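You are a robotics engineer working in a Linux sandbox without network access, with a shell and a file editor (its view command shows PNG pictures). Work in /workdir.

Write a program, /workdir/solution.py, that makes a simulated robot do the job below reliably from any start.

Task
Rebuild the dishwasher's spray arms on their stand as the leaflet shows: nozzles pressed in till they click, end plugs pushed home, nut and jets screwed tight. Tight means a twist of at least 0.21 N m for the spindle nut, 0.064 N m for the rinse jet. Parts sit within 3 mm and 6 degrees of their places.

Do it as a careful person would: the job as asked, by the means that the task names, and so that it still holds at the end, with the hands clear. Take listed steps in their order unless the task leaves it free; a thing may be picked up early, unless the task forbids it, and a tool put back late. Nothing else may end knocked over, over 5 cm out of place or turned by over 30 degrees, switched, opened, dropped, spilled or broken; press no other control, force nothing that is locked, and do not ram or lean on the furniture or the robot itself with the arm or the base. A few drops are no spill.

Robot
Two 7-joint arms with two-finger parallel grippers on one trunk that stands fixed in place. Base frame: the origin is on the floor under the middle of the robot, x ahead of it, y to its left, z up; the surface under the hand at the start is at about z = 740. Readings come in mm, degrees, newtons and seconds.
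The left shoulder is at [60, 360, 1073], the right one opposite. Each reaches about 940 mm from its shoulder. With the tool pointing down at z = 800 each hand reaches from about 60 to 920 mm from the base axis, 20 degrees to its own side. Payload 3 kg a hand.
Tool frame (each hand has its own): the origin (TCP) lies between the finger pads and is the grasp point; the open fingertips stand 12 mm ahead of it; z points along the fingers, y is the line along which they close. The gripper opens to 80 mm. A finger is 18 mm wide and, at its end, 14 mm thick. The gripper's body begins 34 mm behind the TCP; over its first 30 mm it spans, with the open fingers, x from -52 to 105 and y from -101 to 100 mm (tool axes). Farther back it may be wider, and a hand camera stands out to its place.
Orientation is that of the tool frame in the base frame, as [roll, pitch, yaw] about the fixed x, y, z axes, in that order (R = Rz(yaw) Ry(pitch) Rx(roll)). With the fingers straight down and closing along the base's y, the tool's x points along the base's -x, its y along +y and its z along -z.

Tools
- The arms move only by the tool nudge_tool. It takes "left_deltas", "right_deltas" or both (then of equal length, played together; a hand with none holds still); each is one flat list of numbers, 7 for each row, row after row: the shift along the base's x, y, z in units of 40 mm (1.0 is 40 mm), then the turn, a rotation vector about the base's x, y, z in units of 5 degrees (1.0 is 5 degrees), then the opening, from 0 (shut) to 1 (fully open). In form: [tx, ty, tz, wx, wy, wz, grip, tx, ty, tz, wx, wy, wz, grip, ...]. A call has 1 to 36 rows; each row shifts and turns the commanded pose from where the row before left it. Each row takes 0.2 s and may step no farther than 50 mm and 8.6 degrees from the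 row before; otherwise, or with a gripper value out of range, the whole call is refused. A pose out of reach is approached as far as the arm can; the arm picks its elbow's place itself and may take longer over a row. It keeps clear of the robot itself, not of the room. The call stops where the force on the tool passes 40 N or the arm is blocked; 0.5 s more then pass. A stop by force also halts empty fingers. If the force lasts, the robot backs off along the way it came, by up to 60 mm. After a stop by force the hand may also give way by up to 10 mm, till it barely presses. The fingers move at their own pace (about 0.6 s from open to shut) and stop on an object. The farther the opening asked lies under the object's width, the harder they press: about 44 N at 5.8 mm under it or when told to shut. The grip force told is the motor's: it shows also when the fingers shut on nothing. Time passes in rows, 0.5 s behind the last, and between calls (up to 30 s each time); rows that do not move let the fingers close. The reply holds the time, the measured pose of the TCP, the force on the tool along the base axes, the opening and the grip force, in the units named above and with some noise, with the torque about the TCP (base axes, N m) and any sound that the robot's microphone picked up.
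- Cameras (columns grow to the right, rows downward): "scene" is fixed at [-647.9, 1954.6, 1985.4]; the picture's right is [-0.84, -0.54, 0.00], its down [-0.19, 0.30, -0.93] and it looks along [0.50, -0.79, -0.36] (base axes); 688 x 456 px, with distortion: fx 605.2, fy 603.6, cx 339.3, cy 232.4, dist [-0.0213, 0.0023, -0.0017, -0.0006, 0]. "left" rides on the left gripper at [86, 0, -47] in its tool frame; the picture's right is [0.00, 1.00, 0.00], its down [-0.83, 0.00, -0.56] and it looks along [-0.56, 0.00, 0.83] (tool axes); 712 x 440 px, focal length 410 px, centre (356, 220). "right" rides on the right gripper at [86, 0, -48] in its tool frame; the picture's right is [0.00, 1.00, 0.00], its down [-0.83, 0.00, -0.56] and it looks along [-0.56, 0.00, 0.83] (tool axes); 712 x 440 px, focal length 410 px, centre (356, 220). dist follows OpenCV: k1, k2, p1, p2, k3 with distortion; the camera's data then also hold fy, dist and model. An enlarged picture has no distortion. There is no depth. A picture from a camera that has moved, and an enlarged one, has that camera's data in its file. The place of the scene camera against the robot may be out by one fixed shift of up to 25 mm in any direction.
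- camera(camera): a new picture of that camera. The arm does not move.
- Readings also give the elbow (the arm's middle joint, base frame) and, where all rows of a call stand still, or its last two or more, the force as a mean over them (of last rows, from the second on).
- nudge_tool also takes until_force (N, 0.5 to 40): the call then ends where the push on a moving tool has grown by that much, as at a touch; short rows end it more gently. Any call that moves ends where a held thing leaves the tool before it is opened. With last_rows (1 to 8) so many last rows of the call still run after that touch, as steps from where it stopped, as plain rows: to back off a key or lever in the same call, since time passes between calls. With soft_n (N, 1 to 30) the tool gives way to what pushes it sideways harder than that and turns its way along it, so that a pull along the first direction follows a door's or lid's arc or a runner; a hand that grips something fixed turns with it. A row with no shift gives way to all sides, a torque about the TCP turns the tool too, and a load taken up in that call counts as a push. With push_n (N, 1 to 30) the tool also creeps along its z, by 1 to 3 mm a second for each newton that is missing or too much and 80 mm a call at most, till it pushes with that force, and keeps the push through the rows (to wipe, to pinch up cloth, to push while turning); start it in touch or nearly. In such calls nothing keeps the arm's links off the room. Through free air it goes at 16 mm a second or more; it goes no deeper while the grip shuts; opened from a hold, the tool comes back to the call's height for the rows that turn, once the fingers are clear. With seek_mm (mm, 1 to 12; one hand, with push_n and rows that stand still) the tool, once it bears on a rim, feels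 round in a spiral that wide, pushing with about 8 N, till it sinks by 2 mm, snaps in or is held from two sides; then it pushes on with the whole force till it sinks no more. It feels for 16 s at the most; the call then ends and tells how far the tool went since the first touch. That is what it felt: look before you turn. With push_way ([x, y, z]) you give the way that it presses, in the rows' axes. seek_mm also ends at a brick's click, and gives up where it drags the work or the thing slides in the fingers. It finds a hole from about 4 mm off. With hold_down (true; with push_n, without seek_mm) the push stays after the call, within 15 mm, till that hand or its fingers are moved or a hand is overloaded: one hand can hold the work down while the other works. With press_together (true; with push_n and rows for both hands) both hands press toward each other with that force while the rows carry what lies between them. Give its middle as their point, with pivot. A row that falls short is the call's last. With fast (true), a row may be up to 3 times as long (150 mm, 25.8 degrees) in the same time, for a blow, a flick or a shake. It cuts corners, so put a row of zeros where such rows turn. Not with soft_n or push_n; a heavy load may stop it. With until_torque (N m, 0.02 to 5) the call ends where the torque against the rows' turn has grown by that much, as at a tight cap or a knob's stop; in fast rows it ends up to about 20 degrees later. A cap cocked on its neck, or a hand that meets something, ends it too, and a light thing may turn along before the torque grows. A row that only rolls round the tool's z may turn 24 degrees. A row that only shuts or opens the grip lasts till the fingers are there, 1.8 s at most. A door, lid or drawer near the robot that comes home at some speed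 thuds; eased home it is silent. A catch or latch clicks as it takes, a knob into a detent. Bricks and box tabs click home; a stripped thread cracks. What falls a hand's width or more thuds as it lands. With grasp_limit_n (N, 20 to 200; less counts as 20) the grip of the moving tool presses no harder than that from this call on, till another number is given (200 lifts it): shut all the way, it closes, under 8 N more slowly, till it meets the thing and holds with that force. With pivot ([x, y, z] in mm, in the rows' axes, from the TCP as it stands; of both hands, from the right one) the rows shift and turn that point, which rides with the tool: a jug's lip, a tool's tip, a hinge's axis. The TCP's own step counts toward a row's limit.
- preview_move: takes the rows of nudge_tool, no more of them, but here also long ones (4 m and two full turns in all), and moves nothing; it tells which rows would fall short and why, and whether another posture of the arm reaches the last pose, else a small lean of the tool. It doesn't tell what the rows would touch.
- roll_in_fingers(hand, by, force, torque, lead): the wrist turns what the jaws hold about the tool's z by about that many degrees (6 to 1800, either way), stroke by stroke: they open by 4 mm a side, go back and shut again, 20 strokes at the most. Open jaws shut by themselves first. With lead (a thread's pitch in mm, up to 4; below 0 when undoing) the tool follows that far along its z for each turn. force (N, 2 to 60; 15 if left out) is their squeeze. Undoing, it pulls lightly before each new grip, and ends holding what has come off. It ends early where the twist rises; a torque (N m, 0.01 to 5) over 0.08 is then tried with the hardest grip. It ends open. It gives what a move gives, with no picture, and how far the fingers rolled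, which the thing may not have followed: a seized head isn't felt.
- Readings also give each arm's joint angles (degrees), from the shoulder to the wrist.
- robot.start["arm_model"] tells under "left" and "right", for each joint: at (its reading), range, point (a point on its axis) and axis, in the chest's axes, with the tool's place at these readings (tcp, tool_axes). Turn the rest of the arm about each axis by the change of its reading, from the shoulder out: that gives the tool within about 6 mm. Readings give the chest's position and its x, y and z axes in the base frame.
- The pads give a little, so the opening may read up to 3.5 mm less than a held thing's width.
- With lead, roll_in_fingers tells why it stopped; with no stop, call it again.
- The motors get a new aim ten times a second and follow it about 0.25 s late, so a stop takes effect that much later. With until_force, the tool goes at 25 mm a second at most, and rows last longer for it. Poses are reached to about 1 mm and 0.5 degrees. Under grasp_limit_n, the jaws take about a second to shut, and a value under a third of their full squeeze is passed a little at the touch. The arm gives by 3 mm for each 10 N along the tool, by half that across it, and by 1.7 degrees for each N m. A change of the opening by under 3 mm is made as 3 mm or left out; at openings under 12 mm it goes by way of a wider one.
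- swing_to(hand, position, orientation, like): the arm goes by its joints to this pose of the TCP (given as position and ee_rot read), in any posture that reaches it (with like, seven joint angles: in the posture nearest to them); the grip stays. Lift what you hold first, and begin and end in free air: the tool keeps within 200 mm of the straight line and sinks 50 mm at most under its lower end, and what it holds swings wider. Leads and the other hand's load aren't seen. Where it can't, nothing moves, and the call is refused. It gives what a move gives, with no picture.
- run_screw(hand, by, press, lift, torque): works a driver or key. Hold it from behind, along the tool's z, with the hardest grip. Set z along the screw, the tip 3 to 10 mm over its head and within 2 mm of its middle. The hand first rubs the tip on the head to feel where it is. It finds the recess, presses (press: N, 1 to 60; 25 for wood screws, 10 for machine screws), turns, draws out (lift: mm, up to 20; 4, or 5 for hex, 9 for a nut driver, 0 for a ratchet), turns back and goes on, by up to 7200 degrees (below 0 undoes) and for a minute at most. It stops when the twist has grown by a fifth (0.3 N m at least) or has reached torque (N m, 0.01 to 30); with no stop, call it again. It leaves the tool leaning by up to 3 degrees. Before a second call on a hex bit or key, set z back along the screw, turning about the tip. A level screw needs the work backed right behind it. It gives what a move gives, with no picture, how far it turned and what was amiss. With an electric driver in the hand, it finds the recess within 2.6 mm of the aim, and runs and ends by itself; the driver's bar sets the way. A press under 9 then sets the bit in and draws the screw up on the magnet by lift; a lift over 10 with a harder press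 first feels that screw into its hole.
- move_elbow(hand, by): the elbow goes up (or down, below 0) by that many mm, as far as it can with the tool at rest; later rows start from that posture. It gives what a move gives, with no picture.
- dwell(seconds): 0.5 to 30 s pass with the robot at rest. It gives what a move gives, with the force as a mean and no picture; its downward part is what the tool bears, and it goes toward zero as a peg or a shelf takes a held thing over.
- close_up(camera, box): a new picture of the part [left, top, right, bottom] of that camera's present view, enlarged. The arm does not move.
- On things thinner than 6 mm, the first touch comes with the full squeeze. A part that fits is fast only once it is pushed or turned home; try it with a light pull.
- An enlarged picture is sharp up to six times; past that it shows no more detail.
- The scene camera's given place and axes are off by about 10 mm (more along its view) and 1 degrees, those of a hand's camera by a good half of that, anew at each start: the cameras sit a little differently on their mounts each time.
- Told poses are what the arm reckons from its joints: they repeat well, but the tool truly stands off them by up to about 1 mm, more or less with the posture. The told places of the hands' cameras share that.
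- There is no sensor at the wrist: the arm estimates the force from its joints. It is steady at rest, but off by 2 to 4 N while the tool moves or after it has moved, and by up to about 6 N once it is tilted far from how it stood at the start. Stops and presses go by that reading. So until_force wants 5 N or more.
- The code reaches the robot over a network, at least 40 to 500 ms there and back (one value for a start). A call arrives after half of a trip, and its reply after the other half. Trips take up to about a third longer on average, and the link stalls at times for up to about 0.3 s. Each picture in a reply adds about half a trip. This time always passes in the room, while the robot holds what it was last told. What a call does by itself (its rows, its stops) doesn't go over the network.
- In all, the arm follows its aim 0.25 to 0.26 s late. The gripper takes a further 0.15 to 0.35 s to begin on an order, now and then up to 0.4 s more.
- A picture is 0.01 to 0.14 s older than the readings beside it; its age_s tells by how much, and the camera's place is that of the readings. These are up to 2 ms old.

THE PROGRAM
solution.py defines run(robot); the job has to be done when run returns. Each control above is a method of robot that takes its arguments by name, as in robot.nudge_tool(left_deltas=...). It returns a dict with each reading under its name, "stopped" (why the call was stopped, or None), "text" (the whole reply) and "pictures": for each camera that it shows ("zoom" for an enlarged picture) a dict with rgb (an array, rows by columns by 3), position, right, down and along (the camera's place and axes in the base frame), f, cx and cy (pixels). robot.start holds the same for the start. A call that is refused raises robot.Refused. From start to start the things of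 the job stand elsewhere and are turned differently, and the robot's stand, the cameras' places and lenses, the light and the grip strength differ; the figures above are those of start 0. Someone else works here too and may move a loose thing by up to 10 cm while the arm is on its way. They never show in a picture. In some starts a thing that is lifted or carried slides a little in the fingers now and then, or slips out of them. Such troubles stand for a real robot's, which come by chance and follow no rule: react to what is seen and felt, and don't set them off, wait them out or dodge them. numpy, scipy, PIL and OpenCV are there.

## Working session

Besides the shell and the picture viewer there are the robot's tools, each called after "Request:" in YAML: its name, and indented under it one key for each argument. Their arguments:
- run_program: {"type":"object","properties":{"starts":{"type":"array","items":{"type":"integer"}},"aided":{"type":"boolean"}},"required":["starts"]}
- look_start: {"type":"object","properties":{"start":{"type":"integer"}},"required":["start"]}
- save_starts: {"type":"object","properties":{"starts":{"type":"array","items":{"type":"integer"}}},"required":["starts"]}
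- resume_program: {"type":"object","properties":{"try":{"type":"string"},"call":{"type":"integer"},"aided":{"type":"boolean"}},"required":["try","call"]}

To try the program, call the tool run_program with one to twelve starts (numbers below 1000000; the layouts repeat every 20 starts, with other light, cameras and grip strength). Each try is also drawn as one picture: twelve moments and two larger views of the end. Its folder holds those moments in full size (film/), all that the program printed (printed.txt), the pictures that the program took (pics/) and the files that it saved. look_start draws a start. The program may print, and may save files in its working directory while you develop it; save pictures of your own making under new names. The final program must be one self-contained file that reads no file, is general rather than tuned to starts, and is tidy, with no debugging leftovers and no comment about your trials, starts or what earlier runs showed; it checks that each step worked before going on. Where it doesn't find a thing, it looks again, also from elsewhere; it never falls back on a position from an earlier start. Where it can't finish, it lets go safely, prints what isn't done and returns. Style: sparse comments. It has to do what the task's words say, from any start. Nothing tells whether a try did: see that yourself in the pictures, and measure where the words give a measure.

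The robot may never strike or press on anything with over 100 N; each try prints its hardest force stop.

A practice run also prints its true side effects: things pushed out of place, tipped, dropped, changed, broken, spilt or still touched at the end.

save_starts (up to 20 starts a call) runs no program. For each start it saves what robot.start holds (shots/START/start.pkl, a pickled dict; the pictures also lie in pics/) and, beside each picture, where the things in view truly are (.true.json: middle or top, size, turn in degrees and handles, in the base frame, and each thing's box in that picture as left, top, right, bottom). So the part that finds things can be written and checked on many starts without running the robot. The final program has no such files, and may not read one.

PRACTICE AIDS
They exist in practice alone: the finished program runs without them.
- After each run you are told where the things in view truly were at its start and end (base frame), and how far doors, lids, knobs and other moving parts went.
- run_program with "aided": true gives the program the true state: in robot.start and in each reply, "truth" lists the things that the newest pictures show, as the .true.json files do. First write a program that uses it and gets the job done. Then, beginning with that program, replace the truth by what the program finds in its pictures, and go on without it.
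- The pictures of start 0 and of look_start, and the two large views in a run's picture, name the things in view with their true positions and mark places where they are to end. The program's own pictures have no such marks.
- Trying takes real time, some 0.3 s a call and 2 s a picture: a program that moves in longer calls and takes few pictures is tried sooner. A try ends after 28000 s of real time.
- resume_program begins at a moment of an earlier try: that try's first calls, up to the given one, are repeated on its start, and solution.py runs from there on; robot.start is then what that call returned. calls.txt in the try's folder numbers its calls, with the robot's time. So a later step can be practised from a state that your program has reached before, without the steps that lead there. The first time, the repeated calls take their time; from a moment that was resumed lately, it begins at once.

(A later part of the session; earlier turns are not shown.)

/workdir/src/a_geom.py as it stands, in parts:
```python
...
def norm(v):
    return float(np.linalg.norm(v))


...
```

```bash
cd /workdir; cat src/e_site.py src/f_plan.py
```

```text
# ---------------------------------------------------------------- what stands where

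BENCH = (vec(180, -760), vec(1140, 760))
FLOORS = (TABLE + BOARD_TOP, TABLE, TABLE + PLATE_TOP)
STOCK = dict(stand=1, leaflet=1, board=2, blue=4, red=2, plug=2, ring=1, jet=2, wash=1, rinse=1, coupling=1, bush=1, nut=1)


class Thing:
    """One thing on the bench. Once it is fitted, its pose is kept relative to its host."""

    def __init__(self, kind):
        self.kind, self.shape, self.name = kind, kind.shape, kind.name
        self.host = self.local = None
        self.lost, self.held = True, False

    @property
    def pose(self):
        return self.host.pose @ self.local if self.host else self.local

    @property
    def middle(self):
        return self.pose(self.shape.middle)

    @property
    def present(self):
        return not (self.lost or self.held) and (not self.host or self.host.present)

    def place(self, pose):
        self.local, self.lost = self.host.pose.inv() @ pose if self.host else pose, False

    def rides_on(self, other):
        return self.host is not None and (self.host is other or self.host.rides_on(other))


class Terrain:
    """A height map in millimetre cells. What clears it can also be lowered and lifted straight."""

    def __init__(self, bodies):
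        self.size = (BENCH[1] - BENCH[0]).astype(int)
        self.maps = {0: np.full(self.size, TABLE, np.float32)}
        for shape, pose in bodies:
            cloud = pose(shape.cloud)
            (i0, j0), (i1, j1) = self.cells(cloud.min(0) - 2), self.cells(cloud.max(0) + 2)
            xy = np.mgrid[i0:i1 + 1, j0:j1 + 1].reshape(2, -1).T + BENCH[0]
            patch = self.maps[0][i0:i1 + 1, j0:j1 + 1]
            patch[:] = np.maximum(patch, shape.heights(pose, xy).reshape(patch.shape))

    def cells(self, points):
        return np.clip((points[..., :2] - BENCH[0] + 0.5).astype(int), 0, self.size - 1)

    def height(self, points, margin=0):
        if margin not in self.maps:
            disc = cv2.getStructuringElement(cv2.MORPH_ELLIPSE if margin < 12 else cv2.MORPH_RECT, (2 * margin + 1,) * 2)
            self.maps[margin] = cv2.dilate(self.maps[0], disc)
        cells = self.cells(points)
        return self.maps[margin][cells[..., 0], cells[..., 1]]

    def headroom(self, points, margin):
        """For each set of points, the least height over whatever stands within the margin."""
        return (points[..., 2] - self.height(points, margin)).min(-1)

    def level_with(self, points, floor):
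        return np.abs(self.height(points, 2) - floor) < 1.5


class Site:
    def __init__(self):
        self.things = [Thing(KINDS[name]) for name, count in STOCK.items() for _ in range(count)]

    def all(self, kind):
        return [t for t in self.things if t.kind is kind]

    def bodies(self, but=None):
        return [(t.shape, t.pose) for t in self.things if t is not but and t.present]

    def terrain(self, but=None):
        return Terrain(self.bodies(but))

    def settle(self, views, thing, pose, spread=4.0):
        """Sharpens a guess of a resting thing. Gives its pose and how well the pictures bear it out."""
        kind, shape, level = thing.kind, thing.shape, abs(pose.R[2, 2]) > 0.99
        blockers = [(t.shape, pose @ thing.pose.inv() @ t.pose if t.rides_on(thing) else t.pose)
                    for t in self.things if t is not thing and (t.present or t.rides_on(thing))]
        views = [v for v in views if v.shows(pose(shape.cloud[::5]), blockers).mean() > (0.02 if thing.host else 0.15)]
        if not views:
            return pose, None
        spun = not level or kind.order < 24
        grain = float(np.clip(spread / 3, 1.0, shape.radius / 8))
        spin = 180 if spread > shape.radius / 2 and not level else 0 if thing.host else np.degrees(spread / shape.radius)
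        pose = home_in(views, shape, pose, (spread, spread, 0), grain, spun * spin, blockers)
        pose, merit = fit(views, shape, pose, (2, 2, 0.2, 0, 0, spun * (0.5 if thing.host else 5)), 1.5, blockers)
        return pose, merit * min(1.0, tint(views, kind, pose, blockers) / 0.5)

    def find(self, views, kind, usual=True, region=BENCH):
        """Looks for the lost things of a kind: where they are kept, or in any way that they can lie."""
        lost = [t for t in self.all(kind) if t.lost and not t.held]
        if not lost:
            return
        terrain, found = self.terrain(), []
        tall = [(shape, pose) for shape, pose in self.bodies() if shape is not BOARD]
        ways = list(itertools.product(kind.rests, FLOORS))
        if not kind.grips:
            ways = [(kind.rests[0], TABLE)]
        elif usual:
            ways = [(kind.rests[0], FLOORS[0])] + [(kind.rests[1], TABLE)] * (kind.shape is NOZZLE)
        for rest, floor in ways:
            if kind.stem and rest is kind.rests[0] and floor != FLOORS[0]:
                continue
            for guess in guesses(views, kind, rest, floor, region, len(lost) + 3, tall, terrain.level_with):
                pose, merit = self.settle(views, lost[0], guess, 4 if kind.grips else 12)
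                if merit and merit > 0.42:
                    found.append((merit, pose))
        for merit, pose in sorted(found, key=lambda f: -f[0]):
            middle = pose(kind.shape.middle)
            if lost and all(norm((t.middle - middle)[:2]) > kind.shape.radius for t in self.all(kind) if t.present):
                log('found', kind.name, ps(pose), round(merit, 2))
                lost.pop().place(pose)
# ---------------------------------------------------------------- choosing grasps

PAD = 3.25
PITCH_STEP, YAW_STEP, STEEPEST = 7.5, 15, 52.5


class Grasps:
    """Tool poses in a part's frame, with their widths and a cost for how poorly they hold."""

    def __init__(self, kind):
        p, R, width, cost = [], [], [], []
        for grip in kind.grips:
            u, v = (a.ravel() for a in np.meshgrid(*[np.linspace(-h, h, 13 if h else 1) for h in grip.half]))
            for tilt, flip in itertools.product(np.arange(0, 360, PITCH_STEP), (0, 180)):
                axes = ry(tilt) @ rz(flip)
                for side, back in itertools.product((0, -2.5, 2.5, -5, 5), np.arange(0, 10.6, 1.5)):
                    patch = (np.c_[u, 0 * u, v] @ axes)[:, ::2] + (side, back)
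                    patch = patch[(np.abs(patch).max(1) < 8.2) & (np.abs(patch).sum(1) < 14)]
                    extent = norm(np.ptp(patch, axis=0)) if len(patch) else 0
                    if extent >= min(5.0, 1.6 * max(grip.half)):
                        tool = grip.frame @ Pose(axes @ vec(-side, 0, -back - PAD), axes)
                        p.append(tool.p), R.append(tool.R), width.append(grip.width)
                        cost.append(0.2 * max(0, 13 - extent) + 0.05 * norm(patch.mean(0)) + 0.03 * abs(side)
                                    + 0.02 * norm(grip.frame.p - kind.shape.middle) + grip.cost)
        self.p, self.R, self.width, self.cost = map(np.array, (p, R, width, cost))


class Plan:
    """Which arm takes a thing how, and where the thing goes with that grasp."""

    def __init__(self, cost, arm, grasp, width, start, gap, goal):
        self.cost, self.arm, self.grasp, self.width = cost, arm, grasp, width
        self.start, self.gap, self.goal = start, gap, goal
        self.final = True


def yaw_and_pitch(R):
    yaw = np.arctan2(-R[..., 0, 1], R[..., 1, 1])
    return np.degrees(yaw), np.degrees(np.arctan2(-R[..., 0, 2] * np.cos(yaw) - R[..., 1, 2] * np.sin(yaw), -R[..., 2, 2]))


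def placed(points, p, R):
    return np.einsum('nij,kj->nki', R.astype(np.float32), points.astype(np.float32), optimize=True) + p[:, None].astype(np.float32)


class Planner:
    def __init__(self, arms, site):
        self.arms, self.site, self.tables, self.sets = arms, site, {}, {}

    def grasps(self, kind):
        if kind not in self.sets:
            self.sets[kind] = Grasps(kind)
        return self.sets[kind]

    def reach(self, arm, point, R):
        """The cost table for the arm's stances at a point, and where the tool axes R fall in it."""
        key = arm.side, *np.round(point / 12)
        pitches = np.arange(-STEEPEST, STEEPEST + 1, PITCH_STEP)
        if key not in self.tables:
            stances = [stance(y, p) for y in range(0, 360, YAW_STEP) for p in pitches]
            room = arm.solve([Pose(point - 8 * S[:, 2] + 6 * EZ, S) for S in stances])[1].reshape(-1, len(pitches))
            self.tables[key] = np.where(room < 4, np.inf, 0.08 * np.maximum(0, 22 - room) + 0.002 * np.maximum(0, 60 - room))
        yaw, pitch = yaw_and_pitch(R)
        return self.tables[key], (np.round(yaw / YAW_STEP).astype(int) % (360 // YAW_STEP),
                                  np.clip(np.round((pitch + STEEPEST) / PITCH_STEP).astype(int), 0, len(pitches) - 1))

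    def rule_out(self, arm, point, R):
        table, (i, j) = self.reach(arm, point, R)
        table[i, j] = np.inf
        table[np.arange(i - 1, i + 2) % len(table), max(0, j - 1):j + 2] += 1.5

    @staticmethod
    def crowding(terrain, p, R, width, gaps):
        """A cost for how near the hand comes to things, infinite where it would touch."""
        cost = np.zeros(len(p))
        tests = [(None, gap, 1, 1.0, np.inf) for gap in gaps] + [(HAND[::9], 0, 3, 2.0, np.inf), (HAND, 0, 3, 2.0, np.inf)]
        tests += [(None, gaps[-1], 2, 2.0, 0.5), (HAND, 0, 6, 5.0, 1.0), (HAND[::2], 0, 11, 9.0, 0.5)]
        for points, gap, margin, above, penalty in tests:
            for w in np.unique(width):
                cloud, todo = finger_points(w + 2 * gap) if points is None else points, (width == w) & (cost < np.inf)
                for k in np.array_split(np.flatnonzero(todo), 1 + todo.sum() * len(cloud) // 1000000):
                    cost[k[terrain.headroom(placed(cloud, p[k], R[k]), margin) < above]] += penalty
        return cost

    def options(self, kind, poses, terrain, gaps, allowed=True, staying=False):
        """For each arm and grasp, the least cost of holding a thing in all the poses, and in which of its turns."""
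        g = self.grasps(kind)
        turns = np.array(kind.turns)
        up = poses[0].R[2] @ turns
        upright = (np.abs(up @ g.R[:, :, 1].T) < 0.125) & (up @ g.R[:, :, 2].T < -np.cos(np.radians(STEEPEST + 1)))
        s, k = np.nonzero(upright & allowed)
        R, point = poses[0].R @ turns[s] @ g.R[k], poses[0](kind.shape.middle)
        reach = {}
        for arm in self.arms:
            table, at = self.reach(arm, point, R)
            away = np.abs(wrap(yaw_and_pitch(R)[0] - yaw_and_pitch(arm.pose.R)[0]))
            reach[arm] = table[at] + (0.004 if staying else 0.001) * away + 0.001 * max(0, -arm.sign * point[1])
        cost = np.where(np.min(list(reach.values()), 0) < np.inf, (yaw_and_pitch(R)[1] / 35) ** 2, np.inf)
        for pose in poses:
            ok = cost < np.inf
            p = pose(np.einsum('nij,nj->ni', turns[s[ok]], g.p[k[ok]]))
            cost[ok] += self.crowding(terrain, p, R[ok], g.width[k[ok]], gaps)
        best = {}
        for arm in self.arms:
            table = np.full(upright.shape, np.inf)
            table[s, k] = cost + reach[arm]
            best[arm] = table.min(0), table.argmin(0)
        return best

    def pair(self, thing, picks, places, goal):
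        g, plans = self.grasps(thing.kind), []
        for arm in self.arms:
            cost = g.cost + picks[arm][0] + places[arm][0]
            k = cost.argmin()
            start, end = (Pose(R=thing.kind.turns[o[arm][1][k]]) for o in (picks, places))
            plans.append(Plan(cost[k], arm, Pose(g.p[k], g.R[k]), g.width[k], thing.pose @ start, 3.0, goal @ end))
        return min(plans, key=lambda plan: plan.cost)

    def poke(self, arm, point):
        """The best upright pose with the shut fingertips just over a point."""
        R = np.array([stance(yaw) for yaw in range(0, 360, YAW_STEP)])
        table, at = self.reach(arm, point, R)
        p = np.tile(point + 14.5 * EZ, (len(R), 1))
        away = np.abs(wrap(yaw_and_pitch(R)[0] - yaw_and_pitch(arm.pose.R)[0]))
        k = np.argmin(table[at] + 0.004 * away + np.minimum(self.crowding(self.site.terrain(), p, R, np.zeros(len(R)), [0]), 20))
        return Pose(p[k], R[k])

    def spots(self, terrain, thing, count):
        """Free level places within reach, the roomiest first."""
        xy = np.moveaxis(np.mgrid[330:780:5, -520:520:5], 0, -1)
        things = np.array([t.middle[:2] for t in self.site.things if t.present and t.shape in (BOARD, STAND)])
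        apart = np.linalg.norm(xy[:, :, None] - things, axis=-1).min(-1)
        height, score = terrain.height(xy, 3), np.zeros(xy.shape[:2])
        for floor in FLOORS[:2]:
            level = cv2.distanceTransform(terrain.level_with(xy, floor).astype(np.uint8), cv2.DIST_L2, 3) * 5
            free = cv2.distanceTransform((height < floor + 1.5).astype(np.uint8), cv2.DIST_L2, 3) * 5
            score += (level > thing.shape.radius + 12) * (200 + np.minimum(free, 110) + np.minimum(level, 45))
        score -= 0.1 * np.linalg.norm(xy - thing.middle[:2], axis=-1) + 0.1 * np.abs(xy[..., 1]) + 999 * (apart > 210)
        found = []
        while len(found) < count and score.max() > 0:
            i, j = np.unravel_index(score.argmax(), score.shape)
            found.append(vec(*xy[i, j], height[i, j]))
            cv2.circle(score, (int(j), int(i)), 22, 0, -1)
        return found

    def plan(self, thing, seats):
        """The best way to bring a thing to one of the seats, or else to lay it down so that there is one."""
        kind, full, clear = thing.kind, self.site.terrain(), self.site.terrain(but=thing)
        picks = self.options(kind, [thing.pose], full, [3], staying=True)
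        takes = np.min([cost for cost, _ in picks.values()], 0) < np.inf
        plans = []
        for seat in seats:
            plans.append(self.pair(thing, picks, self.options(kind, seat.stations(), clear, [0, 3], takes), seat.pose))
            plans[-1].seat = seat
        best = min(plans, key=lambda plan: plan.cost)
        if best.cost > 12:
            best = min(best, self.relay(thing, seats, picks, takes, clear), key=lambda plan: plan.cost)
        if best.cost == np.inf:
            raise Trouble(f'found no way to take the {thing.name}')
        tool = best.start @ best.grasp
        if full.headroom(tool(finger_points(best.width + 14)), 2) > 1:
            best.gap = 7.0
        return best

    def relay(self, thing, seats, picks, takes, clear):
        kind, plans = thing.kind, []
        ends = [self.options(kind, seat.stations(), clear, [0, 3]) for seat in seats[:2]]
        ends = {arm: (np.min([e[arm][0] for e in ends], 0), ends[0][arm][1]) for arm in self.arms}
        fits = np.min([cost for cost, _ in ends.values()], 0) < np.inf
        costs = self.grasps(kind).cost + np.min([cost for cost, _ in picks.values()], 0)
        takes = takes & (costs <= np.sort(costs)[120])
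        for spot, (laid, rest) in itertools.product(self.spots(clear, thing, 4), kind.lays):
            period = 360 / kind.order if abs(rest.R[2, 2]) > 0.99 else 360
            for yaw in np.arange(0, period, 30):
                there = Pose(spot, rz(yaw))
                first = self.pair(thing, picks, self.options(kind, [there @ laid], clear, [3], takes), there @ laid)
                if first.cost < np.inf:
                    then = self.pair(thing, self.options(kind, [there @ rest], clear, [3], fits), ends, Pose())
                    first.cost += 2 + min(then.cost, 30)
                    first.final, first.lands = False, there @ rest
                    plans.append(first)
        return min(plans, key=lambda plan: plan.cost, default=Plan(np.inf, *[None] * 6))


class Seat:
    """Where a part belongs on its host, and how far before that it meets its hole or shaft."""

    def __init__(self, kinds, host, at, lead, R=None):
        self.kind, self.host, self.at, self.lead = KINDS[kinds], host, Pose(at, R), lead

    @property
    def pose(self):
        return self.host.pose @ self.at

    @property
    def way(self):
        return self.pose.R[:, 2] if self.kind.shape is PLUG else -EZ

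    @property
    def mouth(self):
        """The hole, or the spindle's top."""
        if norm(self.at.p[:2]) < 1:
            return self.pose.p + self.lead * EZ
        return self.pose.p + self.way * 14 * (self.kind.shape is PLUG)

    def stations(self):
        """The poses in which the hand has to have room. A nozzle can be let go short of its seat, and pressed after."""
        befores = {PLUG: (0, self.lead + 6), NOZZLE: (3,)}.get(self.kind.shape, (0,))
        return [self.pose.shifted(-self.way * before) for before in befores]
```

```bash
cd /workdir; cat src/g_job.py; tail -5 runs/016_start14/calls.txt
```

```text
# ---------------------------------------------------------------- moving about and looking

SURVEY = ((510, 380, 31), (660, 350, 18), (620, 100, 8), (510, 110, 29))


def around(point, size):
    return point + grid((size,) * 3, size)


class Crew:
    """The two arms and what they know of the bench."""

    def __init__(self, robot):
        self.robot, self.site = robot, Site()
        self.arms = [Arm(robot, 'right'), Arm(robot, 'left')]
        self.planner = Planner(self.arms, self.site)
        self.stand = self.site.things[0]

    def route(self, arm, start, goal, load=None, margin=15):
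        """Up, across and down, clear of everything known."""
        terrain, points = self.site.terrain(but=load and load[0]), arm.outline(load)
        top = float(max(p.p[2] + margin - terrain.headroom(p(points), margin) for p in [start] + arm.glide(start, goal)))
        over, above = (Pose((*p.p[:2], max(top, p.p[2])), p.R) for p in (start, goal))
        up, down = straight(start, over, 35) + [over], [above] + straight(above, goal, 30)
        return (up if top > start.p[2] else []) + arm.glide(over, above) + (down if top > goal.p[2] else [])

    def park(self, arm):
        goal = Pose((400, arm.sign * 480, 1050), stance(0))
        if norm(arm.pose.p - goal.p) > 10:
            arm.fly(self.route(arm, arm.aim, Pose((*arm.aim.p[:2], max(arm.aim.p[2], 960)), arm.aim.R)), settle=0)
            arm.fly(self.route(arm, arm.aim, goal), settle=0)

    def travel(self, arm, goal, margin=15):
        self.park(self.arms[arm is self.arms[0]])
        arm.fly(self.route(arm, arm.aim, goal, arm.load, margin))

    def gaze(self, arm, point, yaw, pitch, distance):
        """Takes a picture with the point in its middle."""
        R = stance(yaw, pitch)
        self.travel(arm, Pose(point - R @ (MOUNT.p + distance * MOUNT.R[:, 2]), R))
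        return arm.look()

    def scan(self, arm):
        views = []
        arm.opening = 80.0
        for x, y, pitch in SURVEY:
            self.travel(arm, Pose((x, arm.sign * y, 1060), stance(0, pitch)))
            views.append(arm.look())
        arm.cast = np.median([v.cast for v in views], 0)
        for view in views:
            view.cast = arm.cast
        return views

    def spot_stand(self, view):
        """The stand's pose as a camera sees it whose mount isn't known yet."""
        for guess in [self.stand.pose] * bool(self.stand.pose) + [None]:
            guess = guess or (guesses([view], self.stand.kind, Pose(), TABLE, BENCH, 1) or [Pose()])[0]
            pose = home_in([view], STAND, guess, (24, 24, 24), 4, 3)
            pose, merit = fit([view], STAND, pose, (3, 3, 3, 1, 1, 1), 1.5)
            if merit > 0.5:
                return pose

    def calibrate(self, arm, views):
        best = np.inf
        for _ in range(4):
            seen = next(filter(None, map(self.spot_stand, views[::-1])), None)
            if not seen:
                views = self.scan(arm)
                continue
            self.stand.place(Pose((*seen.p[:2], TABLE), rz(seen.yaw)))
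            middle, views, poses = seen.p * (1, 1, 0) + EZ * (TABLE + 25), [], []
            for yaw, pitch, distance in ((0, -15, 270), (-65, 0, 250), (65, 0, 250), (0, 15, 290)):
                views.append(self.gaze(arm, middle, arm.bearing(middle) + yaw, pitch, distance))
                poses.append(self.spot_stand(views[-1]))
            if all(poses):
                mount, pose, scatter = find_mount(views, poses)
                log('mount', arm.side, MOUNT.gap(mount), ps(pose), scatter)
                if scatter < best:
                    best, arm.mount = scatter, mount
                    self.stand.place(pose)
                if scatter < 1.25:
                    break
        if best > 2:
            raise Trouble('could not see the stand well enough to trust the cameras')

    def survey(self):
        views = []
        for arm in self.arms:
            arm.move(Pose((*arm.aim.p[:2], 1060), arm.aim.R))
        for arm in self.arms:
            own = self.scan(arm)
            self.calibrate(arm, own)
            for view in own:
                view.camera = view.tool @ arm.mount
            views += own
        self.park(self.arms[1])
        self.refresh(views)

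    def sight(self, thing, views, spread=4.0):
        """Checks a resting thing against pictures and notes its pose. Gives whether it is there (None: not in view)."""
        pose, merit = self.site.settle(views, thing, thing.pose, spread)
        log('sight', views[0].n, thing.name, thing.pose.gap(pose), merit and round(merit, 2))
        if merit and merit > 0.42:
            thing.place(pose)
        return merit and merit > 0.42

    def sight_near(self, view, point, but=None):
        for thing in self.site.things:
            if thing.present and thing is not but and not thing.host:
                if np.linalg.norm(thing.pose(thing.shape.cloud) - point, axis=1).min() < 70:
                    self.sight(thing, [view])

    def refresh(self, views, region=BENCH, usual=True):
        """Brings what is known in line with new pictures."""
        for thing in self.site.things:
            if thing.present and not thing.host and thing.shape is not LEAFLET:
                core = thing.pose(thing.kind.core)
                plain = [v for v in views if v.shows(core, self.site.bodies(but=thing)).mean() > 0.6]
                thing.lost = bool(plain) and not self.sight(thing, plain)
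        for name in STOCK:
            self.site.find(views, KINDS[name], usual, region)

    def search(self, thing, views=()):
        """Looks for a lost thing: round its last place from several sides, then all over the bench."""
        views = list(views)
        if thing.pose:
            last, reach = thing.middle, 130 + thing.shape.radius
            region = np.maximum(last[:2] - reach, BENCH[0]), np.minimum(last[:2] + reach, BENCH[1])
            arm = min((arm for arm in self.arms if not arm.load), key=lambda a: norm(a.pose.p - last))
            for yaw in [None] * len(views) + [0, 50, -50]:
                if yaw is not None:
                    arm.opening = 80.0
                    views.append(self.gaze(arm, last, arm.bearing(last) + yaw, 10, 330))
                self.refresh(views, region, usual=False)
                if not thing.lost:
                    return
        self.refresh([view for arm in self.arms if not arm.load for view in self.scan(arm)], usual=False)
        if thing.lost:
            raise Trouble(f'could not find the {thing.name}')


# ---------------------------------------------------------------- the job

class Job(Crew):
    def hover(self, tool, height):
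        """A pose over a tool pose from which the camera sees its place well."""
        yaw, pitch = yaw_and_pitch(tool.R)
        camera = tool.R @ MOUNT.p
        height = max(height, 0.55 * norm(camera[:2]) - camera[2])
        return tool.shifted(EZ * height + rz(yaw) @ EX * 30 * max(0, np.sin(np.radians(pitch))))

    def vantage(self, arm, tool, point):
        """A pose over a tool pose from which the camera sees round the point, past the load."""
        start, terrain = self.hover(tool, 22), self.site.terrain()
        shifts = grid((120, 120, 20), 20, rz(yaw_and_pitch(tool.R)[0])) + 20 * EZ
        inward = unit(arm.pivots[0] - tool.p)
        for shift in sorted(shifts, key=lambda s: norm(s) - 0.2 * s @ inward):
            pose = start.shifted(shift)
            if terrain.headroom(pose(arm.outline()), 15) > 10 and arm.would_see(pose, around(point, 10)):
                return pose
        return start.shifted(40 * EZ)

    def feasible(self, plan, thing):
        arm, pick, place = plan.arm, plan.start @ plan.grasp, plan.goal @ plan.grasp
        there = self.route(arm, arm.aim, self.hover(pick, 45)) + [pick]
        on = self.route(arm, pick, self.hover(place, 60), (thing, plan.grasp.inv())) + [place]
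        on += arm.glide(self.hover(place, 60), Pose(place.p + 130 * EZ, stance(yaw_and_pitch(place.R)[0])))
        for path, tool, pose in ((there, pick, plan.start), (there + on, place, plan.goal)):
            step = 1 + len(path) // 30
            if not arm.can([p for k, p in enumerate(path) if k % step == 0 or p in (pick, place)]):
                self.planner.rule_out(arm, pose(thing.shape.middle), tool.R)
                return False
        return True

    def plan(self, thing, seats):
        for _ in range(12):
            plan = self.planner.plan(thing, seats)
            log('plan', thing.name, plan.arm.side, round(plan.cost, 1), 'final' if plan.final else 'RELAY', thing.pose.p, np.round(yaw_and_pitch((plan.start @ plan.grasp).R)), plan.goal.p, np.round(yaw_and_pitch((plan.goal @ plan.grasp).R)), plan.grasp.p, plan.width, plan.gap)
            self.park(self.arms[plan.arm is self.arms[0]])
            if self.feasible(plan, thing):
                return plan
        raise Trouble(f'the {thing.name} is out of reach')

    def approach(self, thing, seats):
        """Brings a hand over the thing, and looks till the plan suits what is there."""
        plan = self.plan(thing, seats)
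        for _ in range(5):
            arm = plan.arm
            arm.opening = plan.width + 30
            self.travel(arm, self.hover(plan.start @ plan.grasp, 45))
            before, wide = thing.pose, arm.look()
            self.sight_near(wide, thing.middle, but=thing)
            if not self.sight(thing, [wide], 8):
                thing.lost = True
                self.search(thing, [wide])
                plan = self.plan(thing, seats)
                continue
            if thing.shape.radius < 50:
                self.sight(thing, [arm.look(around(thing.middle, thing.shape.radius))], 2)
            plan.start = thing.pose @ before.inv() @ plan.start
            tool = plan.start @ plan.grasp
            if self.planner.crowding(self.site.terrain(), tool.p[None], tool.R[None], np.array([plan.width]), [plan.gap])[0] < np.inf:
                return plan
            plan = self.plan(thing, seats)
        raise Trouble(f'found no free grasp on the {thing.name}')

    def take(self, thing, plan):
        arm, tool = plan.arm, plan.start @ plan.grasp
        arm.opening = plan.width + 2 * plan.gap
        arm.move(tool.shifted(EZ * 24), within=0.6)
        if arm.reach_for(tool, 9, 4):
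            raise Trouble(f'the fingers met something at the {thing.name}')
        arm.move(tool, within=0.5)
        arm.set_jaws(0)
        log('grip', thing.name, arm.width, plan.width, tool.gap(arm.pose))
        if not -3.8 - 3 * (not plan.final) < arm.width - plan.width < 1.4:
            thing.lost = True
            raise Trouble(f'the fingers did not close on the {thing.name}')
        held = arm.pose.inv() @ plan.start
        nominal = plan.grasp.inv()
        arm.load, thing.held = (thing, Pose((held.p[0], nominal.p[1], held.p[2]), nominal.R)), True
        self.check_load(arm)
        arm.fly(straight(arm.aim, arm.aim.shifted(EZ * 12), 4), settle=0)

    def check_load(self, arm):
        thing, held = arm.load
        if arm.width < 8:
            raise Trouble(f'the {thing.name} slipped out')
        pose = arm.pose @ held
        view = arm.look(around(pose(thing.shape.middle), thing.shape.radius))
        seen, merit = fit([view], thing.shape, view.tool @ held, (1.5, 0.5, 1.5, 0.3, 3, 0.3), 1.5, self.site.bodies(), view.tool.R)
        log('load', view.n, thing.name, held.gap(view.tool.inv() @ seen), round(merit, 2), arm.width)
        DRAW.append((view.n, thing.name, seen.p, seen.R))
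        if merit > 0.45:
            arm.load = thing, view.tool.inv() @ seen

    def let_go(self, arm, pose, width):
        thing = arm.load[0]
        arm.set_jaws(width + 6)
        thing.held, arm.load = False, None
        thing.place(pose)
        arm.play(straight(arm.aim, arm.aim.shifted(EZ * 25), 10))
        log('left', arm.aim.gap(arm.pose))
        arm.aim = arm.pose

    def lay(self, thing, plan):
        arm = plan.arm
        tool = plan.goal @ arm.load[1].inv()
        self.travel(arm, self.hover(tool, 30))
        self.check_load(arm)
        arm.move(tool.shifted(EZ * 5))
        arm.reach_for(tool.shifted(EZ * -3), 5, 1)
        log('laid', tool.gap(arm.pose), arm.force)
        arm.move(arm.pose.shifted(EZ * 0.5))
        self.let_go(arm, plan.lands, plan.width)

    def aim_at(self, arm, seat):
        """Measures the seat from where the hand is."""
        wide = arm.look()
        wide.blockers.append((arm.load[0].shape, arm.pose @ arm.load[1]))
        host = seat.host if abs(seat.at.p[0]) > 1 else self.stand
        if not self.sight(seat.host, [wide], 5):
            raise Trouble('the stand is not where it was')
        close = arm.look(around(seat.mouth, 14))
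        close.blockers = wide.blockers
        pose, merit = fit([close], host.shape, host.pose, (1, 1, 0.1, 0, 0, 0), 1.2, self.site.bodies(but=host))
        log('mouth', close.n, host.name, host.pose.gap(pose), round(merit, 2))
        DRAW.append((close.n, host.name, pose.p, pose.R))
        if merit > 0.4:
            host.place(pose)

    def insert(self, thing, plan):
        arm, seat = plan.arm, plan.seat
        turned = seat.pose.inv() @ plan.goal

        def tool(before):
            return (seat.pose @ turned @ arm.load[1].inv()).shifted(-seat.way * before)

        self.travel(arm, self.vantage(arm, tool(seat.lead + 6), seat.mouth))
        self.check_load(arm)
        self.aim_at(arm, seat)
        self.travel(arm, tool(seat.lead + 3).shifted(EZ * 12), margin=4)
        arm.move(tool(seat.lead + 3), step=6, within=0.35)
        log('over', tool(seat.lead + 3).gap(arm.pose), arm.force)
        arm.look(around(seat.pose.p - seat.way * seat.lead * (seat.lead > 10), 18))
        EXPERIMENT(self, arm, thing, seat, tool)
        thing.host = seat.host
        self.let_go(arm, seat.pose, plan.width)
        AFTER(self, arm, thing, seat)

    def fit_one(self, seats):
        loose = [t for t in self.site.all(seats[0].kind) if not t.host]
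        thing = max(loose, key=lambda t: -2 if t.lost else -round(abs(t.pose.R[2, 2])))
        if thing.lost:
            self.search(thing)
        plan = self.approach(thing, seats)
        self.take(thing, plan)
        if plan.final:
            self.insert(thing, plan)
            seats.remove(plan.seat)
        else:
            self.lay(thing, plan)

    def steps(self):
        stand = self.stand
        wash, rinse = (next(t for t in self.site.things if t.shape is s) for s in (WASH_ARM, RINSE_ARM))
        return [[Seat('bush', stand, (0, 0, 30), 77)], [Seat('wash', stand, (0, 0, 34), 73)],
                *[[Seat(colour, wash, (x, 0, 18), 7) for x in xs] for colour, xs in WASH_HOLES.items()],
                [Seat('plug', wash, (k * 159, 0, 9), 16, ry(-90 * k)) for k in (-1, 1)],
                [Seat('coupling', wash, (0, 0, 18), 55)], [Seat('rinse', wash, (0, 0, 38), 35, rz(90))],
                [Seat('ring', stand, (0, 0, 88), 19)], [Seat('nut', stand, (0, 0, 96), 11)],
                [Seat('jet', rinse, (x, 0, 12), 6) for x in RINSE_HOLES]]
404 654.1 s nudge_tool
405 654.3 s camera
406 655.7 s nudge_tool
407 657.0 s nudge_tool
408 659.5 s nudge_tool
```

```bash
cd /workdir; ls runs/016_start14 | head -80; cat dev/vw.py; python3 dev/vw.py 016_start14 2 1 327 333 345 349 350 405; tail -30 runs/016_start14/printed.txt
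```

```text
calls.txt
draw.pkl
film
film.png
log.txt
pics
printed.txt
s0350_step.pkl
s0371_step.pkl
s0408_end.pkl
solution.py
v0312.pkl
v0313.pkl
v0322.pkl
v0325.pkl
v0326.pkl
v0327.pkl
v0333.pkl
v0345.pkl
v0349.pkl
v0350.pkl
v0354.pkl
v0355.pkl
v0363.pkl
v0366.pkl
v0375.pkl
v0376.pkl
v0382.pkl
v0385.pkl
v0386.pkl
v0387.pkl
v0393.pkl
v0405.pkl
exec(open('/workdir/dev/lib.py').read())
run=sys.argv[1]; cols=int(sys.argv[2]); sc=float(sys.argv[3]); ns=nums(run)
sel=[]
for a in sys.argv[4:]:
    if '-' in a: lo,hi=map(int,a.split('-')); sel+=[n for n in ns if lo<=n<=hi]
    else: sel.append(int(a))
try: D=pickle.load(open(f'/workdir/runs/{run}/draw.pkl','rb'))
except Exception: D=[]
K={k.name:k for k in KINDS.values()}; ims=[]
for n in sel:
    v=loadv(run,n); im=draw(v,[(K[d[1]].shape,Pose(d[2],d[3])) for d in D if d[0]==n and not os.environ.get('RAW')])[::-1,::-1].copy()
    cv2.putText(im,str(n),(8,425),0,1.1,(255,255,0),2); ims.append(im)
mont(ims,cols,sc=sc,flip=False)
```

View /tmp/m.png

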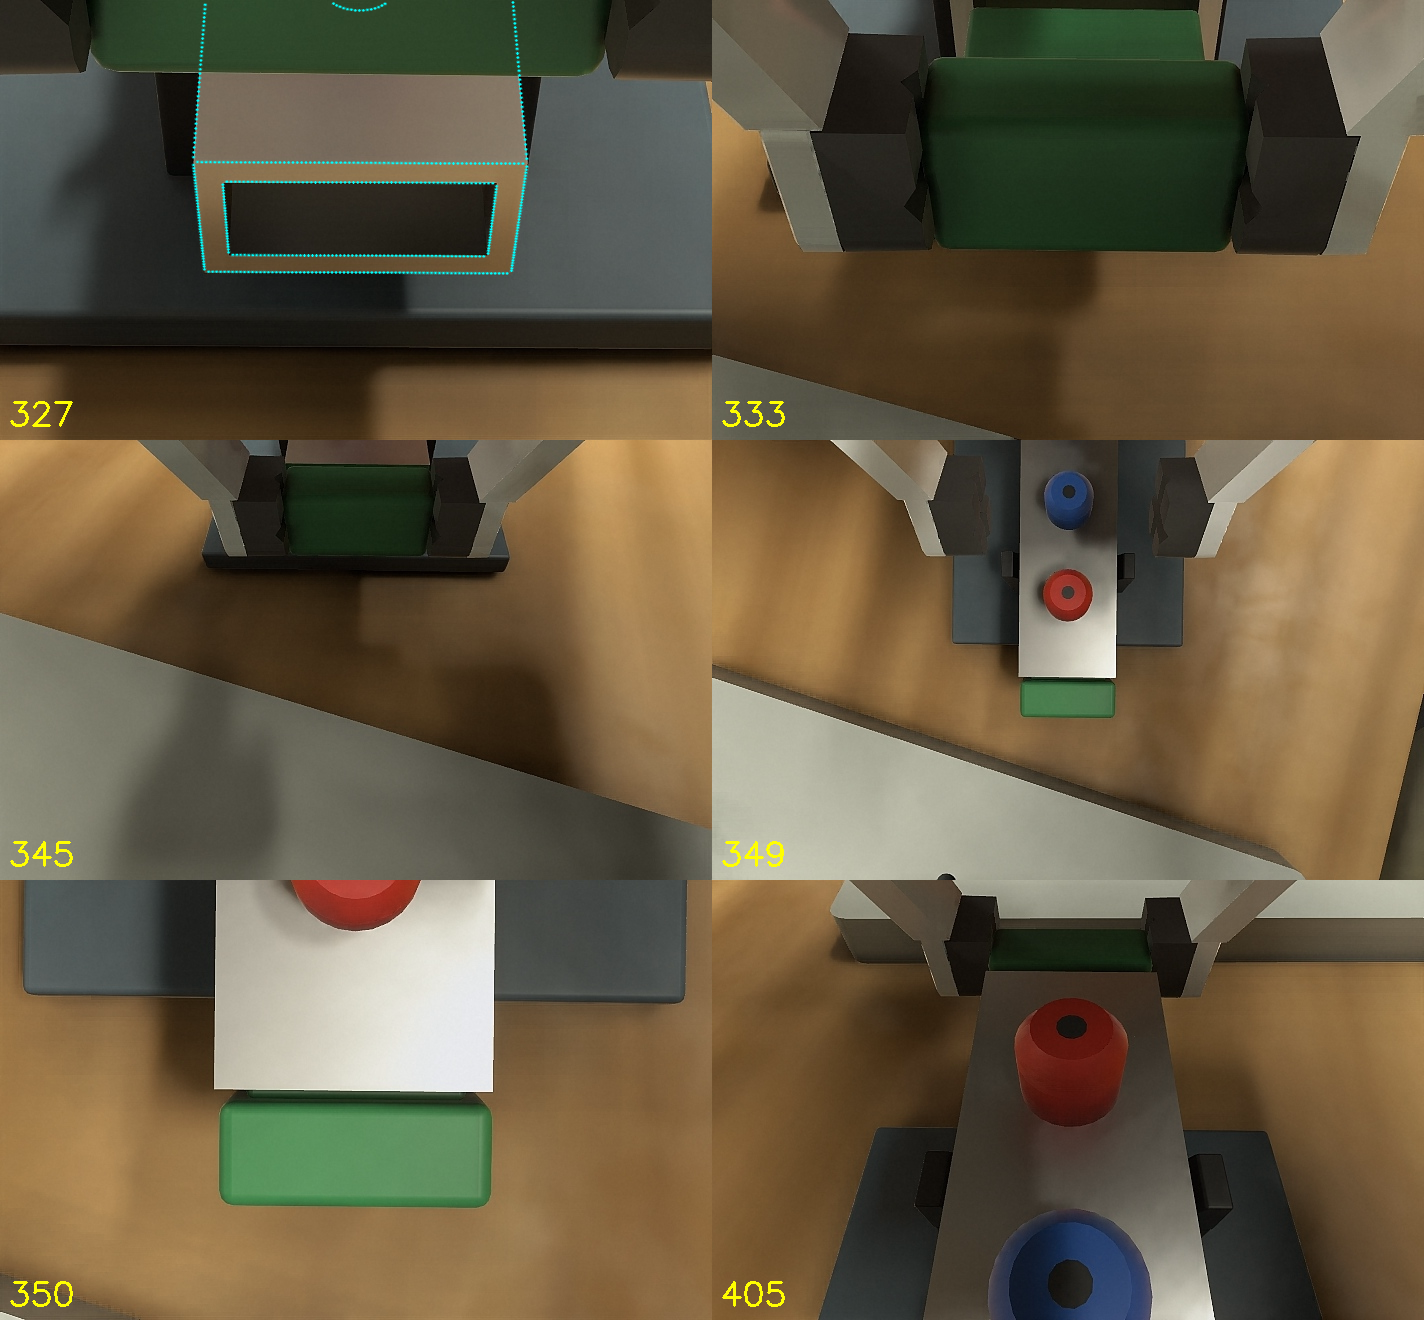

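```bash
cd /workdir; W=300 dev/lg 015_start14 308 | head -70; tail -12 runs/016_start14/log.txt | cut -c1-400
```

```text
[308 488s] left [-0.04 -0.2   0.56 -0.06  0.   -0.16]
[308 488s] plan end plug left 0.6 final [700.   380.   769.18] [-90.  -0.] [604.89 182.23 783.88] [-78.  -0.] [-6.25  0.    2.  ] 36 7.0
[309 488s]   . preview_move {'left_deltas': 17} every row is in reach
[310 488s]   . preview_move {'left_deltas': 29} every row is in reach
[312 493s] sight 312 board [ 0.55  0.62  0.    0.    0.   -0.03] 0.81
[312 493s] sight 312 end plug [  0.61 -11.46  -0.02   0.     0.     0.48] 0.7
[313 493s] sight 313 end plug [-0.02  0.18 -0.06 -0.   -0.    0.1 ] 0.63
[316 498s]   . nudge_tool {'left_deltas': 6, 'until_force': 9} [701.3, 366.6, 775.3] [179.8, 0.1, 90.5] F[-0.1, 0.3, 0.3] T[-0.04, -0.03, 0.17] w50.0 g0.1 q[-4, 41, 4, 105, -4, 34, -87]
[321 506s] grip end plug 35.2 36 [-0.01 -0.02  0.04 -0.1   0.1   0.02]
[322 506s] load 322 end plug [-0.22 -0.46  0.48 -0.06 -1.08  0.07] 0.73 35.2
[325 510s] load 325 end plug [-0.3   0.04  0.18  0.   -0.11  0.05] 0.75 35.2
[326 510s] sight 326 wash arm [ 2.09 -0.34 -0.   -0.   -0.    1.35] 0.42
[327 510s] mouth 327 wash arm [-0.03 -0.    0.    0.    0.    0.  ] 0.75
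[332 518s] over [ 0.23  0.41 -0.4   0.01  0.02  0.09] [ 1.   0.7 -0.3]
[334 524s]   . nudge_tool {'left_deltas': 17, 'until_force': 6} [605.5, 179.7, 791.5] [-179.8, -1.3, 104.0] F[-0.5, 1.0, -0.6] T[-0.28, 0.02, 0.03] w35.2 g44.0 q[15, 32, 3, 120, -5, 29, -54]
[334 524s] in False [1.39 0.16 0.7  0.08 0.14 0.09] [-0.5  1.  -0.6] 
[336 526s]   . nudge_tool {'left_deltas': 9, 'until_force': 12} [605.4, 178.0, 790.5] [-179.8, -1.2, 103.8] F[-0.2, 3.7, -0.3] T[-0.24, 0.2, -0.08] w35.2 g43.9 q[15, 32, 3, 120, -5, 29, -54] stopped in row 8 (left hand): the force on the tool changed by as much as was asked; the commanded pose now l
[336 526s] press True [ 1.29 -1.54 -0.3  -0.02  0.11 -0.11] [-0.2  3.7 -0.3] 
[337 526s] TRUTH [('spray arm stand', [638.0, 28.0, 793.0], -78.0, 0), ('steel wash arm', [639.0, 26.0, 788.0], -77.0, 0), ('arm end plug', [607.0, 167.0, 784.0], 104.0, 179), ('arm end plug', [767.0, 277.0, 775.0], 168.0, 90)]
[338 529s]   . nudge_tool {'left_deltas': 7, 'until_force': 18} [606.0, 175.3, 790.3] [-179.7, -1.4, 103.7] F[-4.3, 15.0, 0.0] T[-0.19, 0.26, -0.25] w35.2 g43.9 q[16, 32, 3, 120, -5, 30, -54]
[338 529s] press False [ 1.89 -4.24 -0.5   0.15  0.26 -0.2 ] [-4.3 15.   0. ] 
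[339 529s] TRUTH [('spray arm stand', [638.0, 25.0, 793.0], -78.0, 0), ('steel wash arm', [640.0, 23.0, 788.0], -77.0, 0), ('arm end plug', [608.0, 164.0, 784.0], 104.0, 178), ('arm end plug', [767.0, 277.0, 775.0], 168.0, 90)]
[340 531s]   . nudge_tool {'left_deltas': 5, 'until_force': 25} [606.5, 169.6, 790.2] [-179.7, -1.4, 103.6] F[-3.1, 15.2, 0.9] T[-0.18, 0.21, -0.34] w35.2 g44.1 q[16, 32, 3, 119, -5, 30, -53]
[340 531s] press False [ 2.39 -9.94 -0.6   0.15  0.26 -0.3 ] [-3.1 15.2  0.9] 
[341 531s] TRUTH [('spray arm stand', [640.0, 20.0, 793.0], -77.0, 0), ('steel wash arm', [641.0, 18.0, 788.0], -77.0, 0), ('arm end plug', [608.0, 158.0, 784.0], 104.0, 178), ('arm end plug', [767.0, 277.0, 775.0], 168.0, 90)]
[342 531s] TRUTH [('spray arm stand', [640.0, 20.0, 793.0], -77.0, 0), ('arm end plug', [608.0, 158.0, 784.0], 104.0, 178), ('arm end plug', [767.0, 277.0, 775.0], 168.0, 90)]
[344 535s] left [-0.28 -0.55  0.4  -0.32 -0.39 -0.21]
[344 535s] plan end plug left 5.2 RELAY [768.74 275.71 760.04] [-93. -15.] [770.   250.   767.97] [-120.   45.] [-2.39  0.   15.93] 36 7.0
[345 535s]   . preview_move {'left_deltas': 11} every row is in reach
[346 535s]   . preview_move {'left_deltas': 22} every row is in reach
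[348 546s] sight 348 board [-0.77 -0.31  0.01  0.    0.    0.05] 0.87
[348 546s] sight 348 end plug [-1.41  0.61  0.03  0.    0.   -1.95] 0.76
[349 546s] sight 349 end plug [-0.06  0.03  0.09  0.    0.   -0.12] 0.74
[354 554s]   . nudge_tool {'left_deltas': 6, 'until_force': 9} [768.0, 278.6, 775.7] [180.0, 15.1, 85.4] F[1.1, 2.0, -0.1] T[-0.17, 0.21, -0.06] w50.4 g0.1 q[-8, 54, 16, 84, 4, 44, -96]
[357 558s] grip end plug 35.2 36 [ 0.02 -0.14  0.5   0.3  -0.03 -0.1 ]
[358 558s] load 358 end plug [ 0.05 -0.56 -0.52 -0.09  0.13 -0.01] 0.69 35.2
[361 564s] load 361 end plug [-0.12 -0.03 -0.01 -0.09 -0.05  0.09] 0.79 35.2
[363 569s]   . nudge_tool {'left_deltas': 8, 'until_force': 5} [764.2, 238.1, 777.0] [-179.7, -45.0, 59.9] F[-0.9, 0.7, 1.3] T[-0.3, -0.17, 0.02] w35.2 g44.5 q[33, 55, -20, 88, -45, 42, -62] stopped in row 8 (left hand): the force on the tool changed by as much as was asked; the commanded pose now l
[363 569s] laid [ 0.04 -0.61 -0.84  0.18  0.06  0.06] [-0.9  0.7  1.3]
[366 573s] left [-0.3   0.2  -0.5  -0.05  0.11  0.07]
[366 573s] plan end plug left 1.5 final [770.   250.   769.18] [60.  0.] [ 679.15 -127.78  783.89] [-76.  -0.] [-6.25 -0.    2.  ] 36 7.0
[367 573s]   . preview_move {'left_deltas': 18} every row is in reach
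[368 573s]   . preview_move {'left_deltas': 23} every row is in reach
[370 582s] sight 370 board [ 0.75  0.56  0.    0.    0.   -0.01] 0.75
[370 582s] sight 370 end plug [-2.42 -6.33 -0.05  0.   -0.    2.43] 0.71
[371 582s] sight 371 end plug [ 0.06  0.15 -0.11  0.    0.    0.03] 0.72
[376 590s]   . nudge_tool {'left_deltas': 7, 'until_force': 9} [767.1, 241.8, 774.8] [-179.7, 0.1, -117.7] F[0.5, 1.3, 1.2] T[-0.19, 0.09, -0.06] w50.0 g0.1 q[26, 55, -20, 82, 23, 46, 60]
[381 597s] grip end plug 35.2 36 [-0.52 -0.15  0.14 -0.13  0.41 -0.37]
[382 597s] load 382 end plug [-0.29 -0.64  0.1   0.08  0.31 -0.08] 0.66 35.2
[385 605s] load 385 end plug [-0.28  0.14  0.18  0.03  0.8   0.02] 0.67 35.2
[386 605s] sight 386 wash arm [0. 0. 0. 0. 0. 0.] None
[386 605s] TROUBLE the stand is not where it was
[386 605s] Traceback (most recent call last):
  File "solution.py", line 1609, in run
    job.fit_one(seats); dump(job, 'step')
  File "solution.py", line 1487, in fit_one
    self.insert(thing, plan)
  File "solution.py", line 1469, in insert
    self.aim_at(arm, seat)
  File "solution.py", line 1451, in aim_at
    raise Trouble('the stand is not where it was')
<run_path>.Trouble: the stand is not where it was

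[407 657s]   . nudge_tool {'left_deltas': 3} [673.3, -125.1, 815.0] [-180.0, -0.3, 102.7] F[1.0, 0.3, 0.7] T[-0.01, 0.17, 0.01] w42.4 g0.0 q[36, 64, 4, 56, -4, 61, -37] head pan, tilt: [5.3, 46.5]
[407 657s] left [ 0.85  0.62 -0.54  0.04  0.1   0.18]
[408 660s]   . nudge_tool {'left_deltas': 14} [676.0, -143.2, 834.3] [-179.9, -3.8, 102.6] F[-0.2, 1.6, 0.7] T[-0.19, 0.12, 0.06] w42.4 g0.1 q[39, 76, 3, 30, -5, 77, -36] left hand out of reach, approached as far as the arm can: row 8 (row 8: the arm is stretched; short by 3.0 mm and 3.0 degrees) head pan, tilt: [5.3, 46.5]
[408 660s] TROUBLE the left arm did not get through (out of reach)
[408 660s] Traceback (most recent call last):
  File "solution.py", line 1617, in run
    job.fit_one(seats); dump(job, 'step')
    ~~~~~~~~~~~^^^^^^^
  File "solution.py", line 1487, in fit_one
    thing = max(loose, key=lambda t: -2 if t.lost else -round(abs(t.pose.R[2, 2])))
ValueError: max() iterable argument is empty
```

```bash
cd /workdir; ls shots | wc -l; ls shots/3 shots/3/pics; python3 - <<'E'
import json,glob,numpy as np
for s in range(20):
    T=None
    for f in glob.glob(f'shots/{s}/pics/*.true.json'):
        d=json.load(open(f))
        L=d if isinstance(d,list) else d.get('things',d)
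        for t in L:
            if 'stand' in t['name']: T=t
    if not T: print(s,'none'); continue
    c=np.array(T.get('centre',T.get('middle')))[:2]; a=np.radians(T['yaw']); u=np.array([np.cos(a),np.sin(a)])
    out=[]
    for k in (1,-1):
        e=c+k*160*u
        out.append((np.round(e), round(np.linalg.norm(e-(60,360))), round(np.linalg.norm(e-(60,-360)))))
    print(s,c,T['yaw'],out)
E
```

```text
20
shots/3:
pics
start.pkl

shots/3/pics:
000_left.json
000_left.png
000_left.true.json
000_right.json
000_right.png
000_right.true.json
000_scene.json
000_scene.png
000_scene.true.json
0 [547. -85.] -95.0 [(array([ 533., -244.]), 768, 487), (array([561.,  74.]), 577, 663)]
1 [583. -46.] -38.0 [(array([ 709., -145.]), 822, 684), (array([457.,  53.]), 502, 572)]
2 [674. -88.] 174.0 [(array([515., -71.]), 627, 539), (array([ 833., -105.]), 902, 814)]
3 [484.  77.] 81.0 [(array([509., 235.]), 466, 745), (array([459., -81.]), 595, 487)]
4 [635.  44.] 10.0 [(array([793.,  72.]), 787, 850), (array([477.,  16.]), 541, 562)]
5 [685. -92.] -111.0 [(array([ 628., -241.]), 827, 580), (array([742.,  57.]), 746, 800)]
6 [595. -25.] 9.0 [(array([753.,   0.]), 781, 781), (array([437., -50.]), 557, 488)]
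7 [582. -94.] -13.0 [(array([ 738., -130.]), 836, 716), (array([426., -58.]), 556, 475)]
8 [626.  66.] -165.0 [(array([471.,  25.]), 531, 563), (array([781., 107.]), 764, 859)]
9 [603. -69.] -118.0 [(array([ 528., -210.]), 738, 491), (array([678.,  72.]), 682, 754)]
10 [550.  97.] 52.0 [(array([649., 223.]), 604, 828), (array([451., -29.]), 552, 513)]
11 [577. -27.] 29.0 [(array([717.,  51.]), 726, 775), (array([ 437., -105.]), 598, 455)]
12 [515.  -7.] -38.0 [(array([ 641., -106.]), 745, 634), (array([389.,  92.]), 425, 559)]
13 [605.   5.] 175.0 [(array([446.,  19.]), 515, 541), (array([764.,  -9.]), 795, 787)]
14 [638.  28.] -78.0 [(array([ 671., -129.]), 782, 654), (array([605., 185.]), 572, 770)]
15 [551. -64.] 11.0 [(array([708., -33.]), 758, 726), (array([394., -95.]), 564, 427)]
16 [446. -14.] 15.0 [(array([601.,  27.]), 635, 665), (array([291., -55.]), 476, 383)]
17 [583. -65.] -21.0 [(array([ 732., -122.]), 827, 713), (array([434.,  -8.]), 524, 514)]
18 [552. -31.] -107.0 [(array([ 505., -184.]), 703, 479), (array([599., 122.]), 589, 723)]
19 [487. -52.] 17.0 [(array([640.,  -5.]), 685, 680), (array([334., -99.]), 534, 379)]
```

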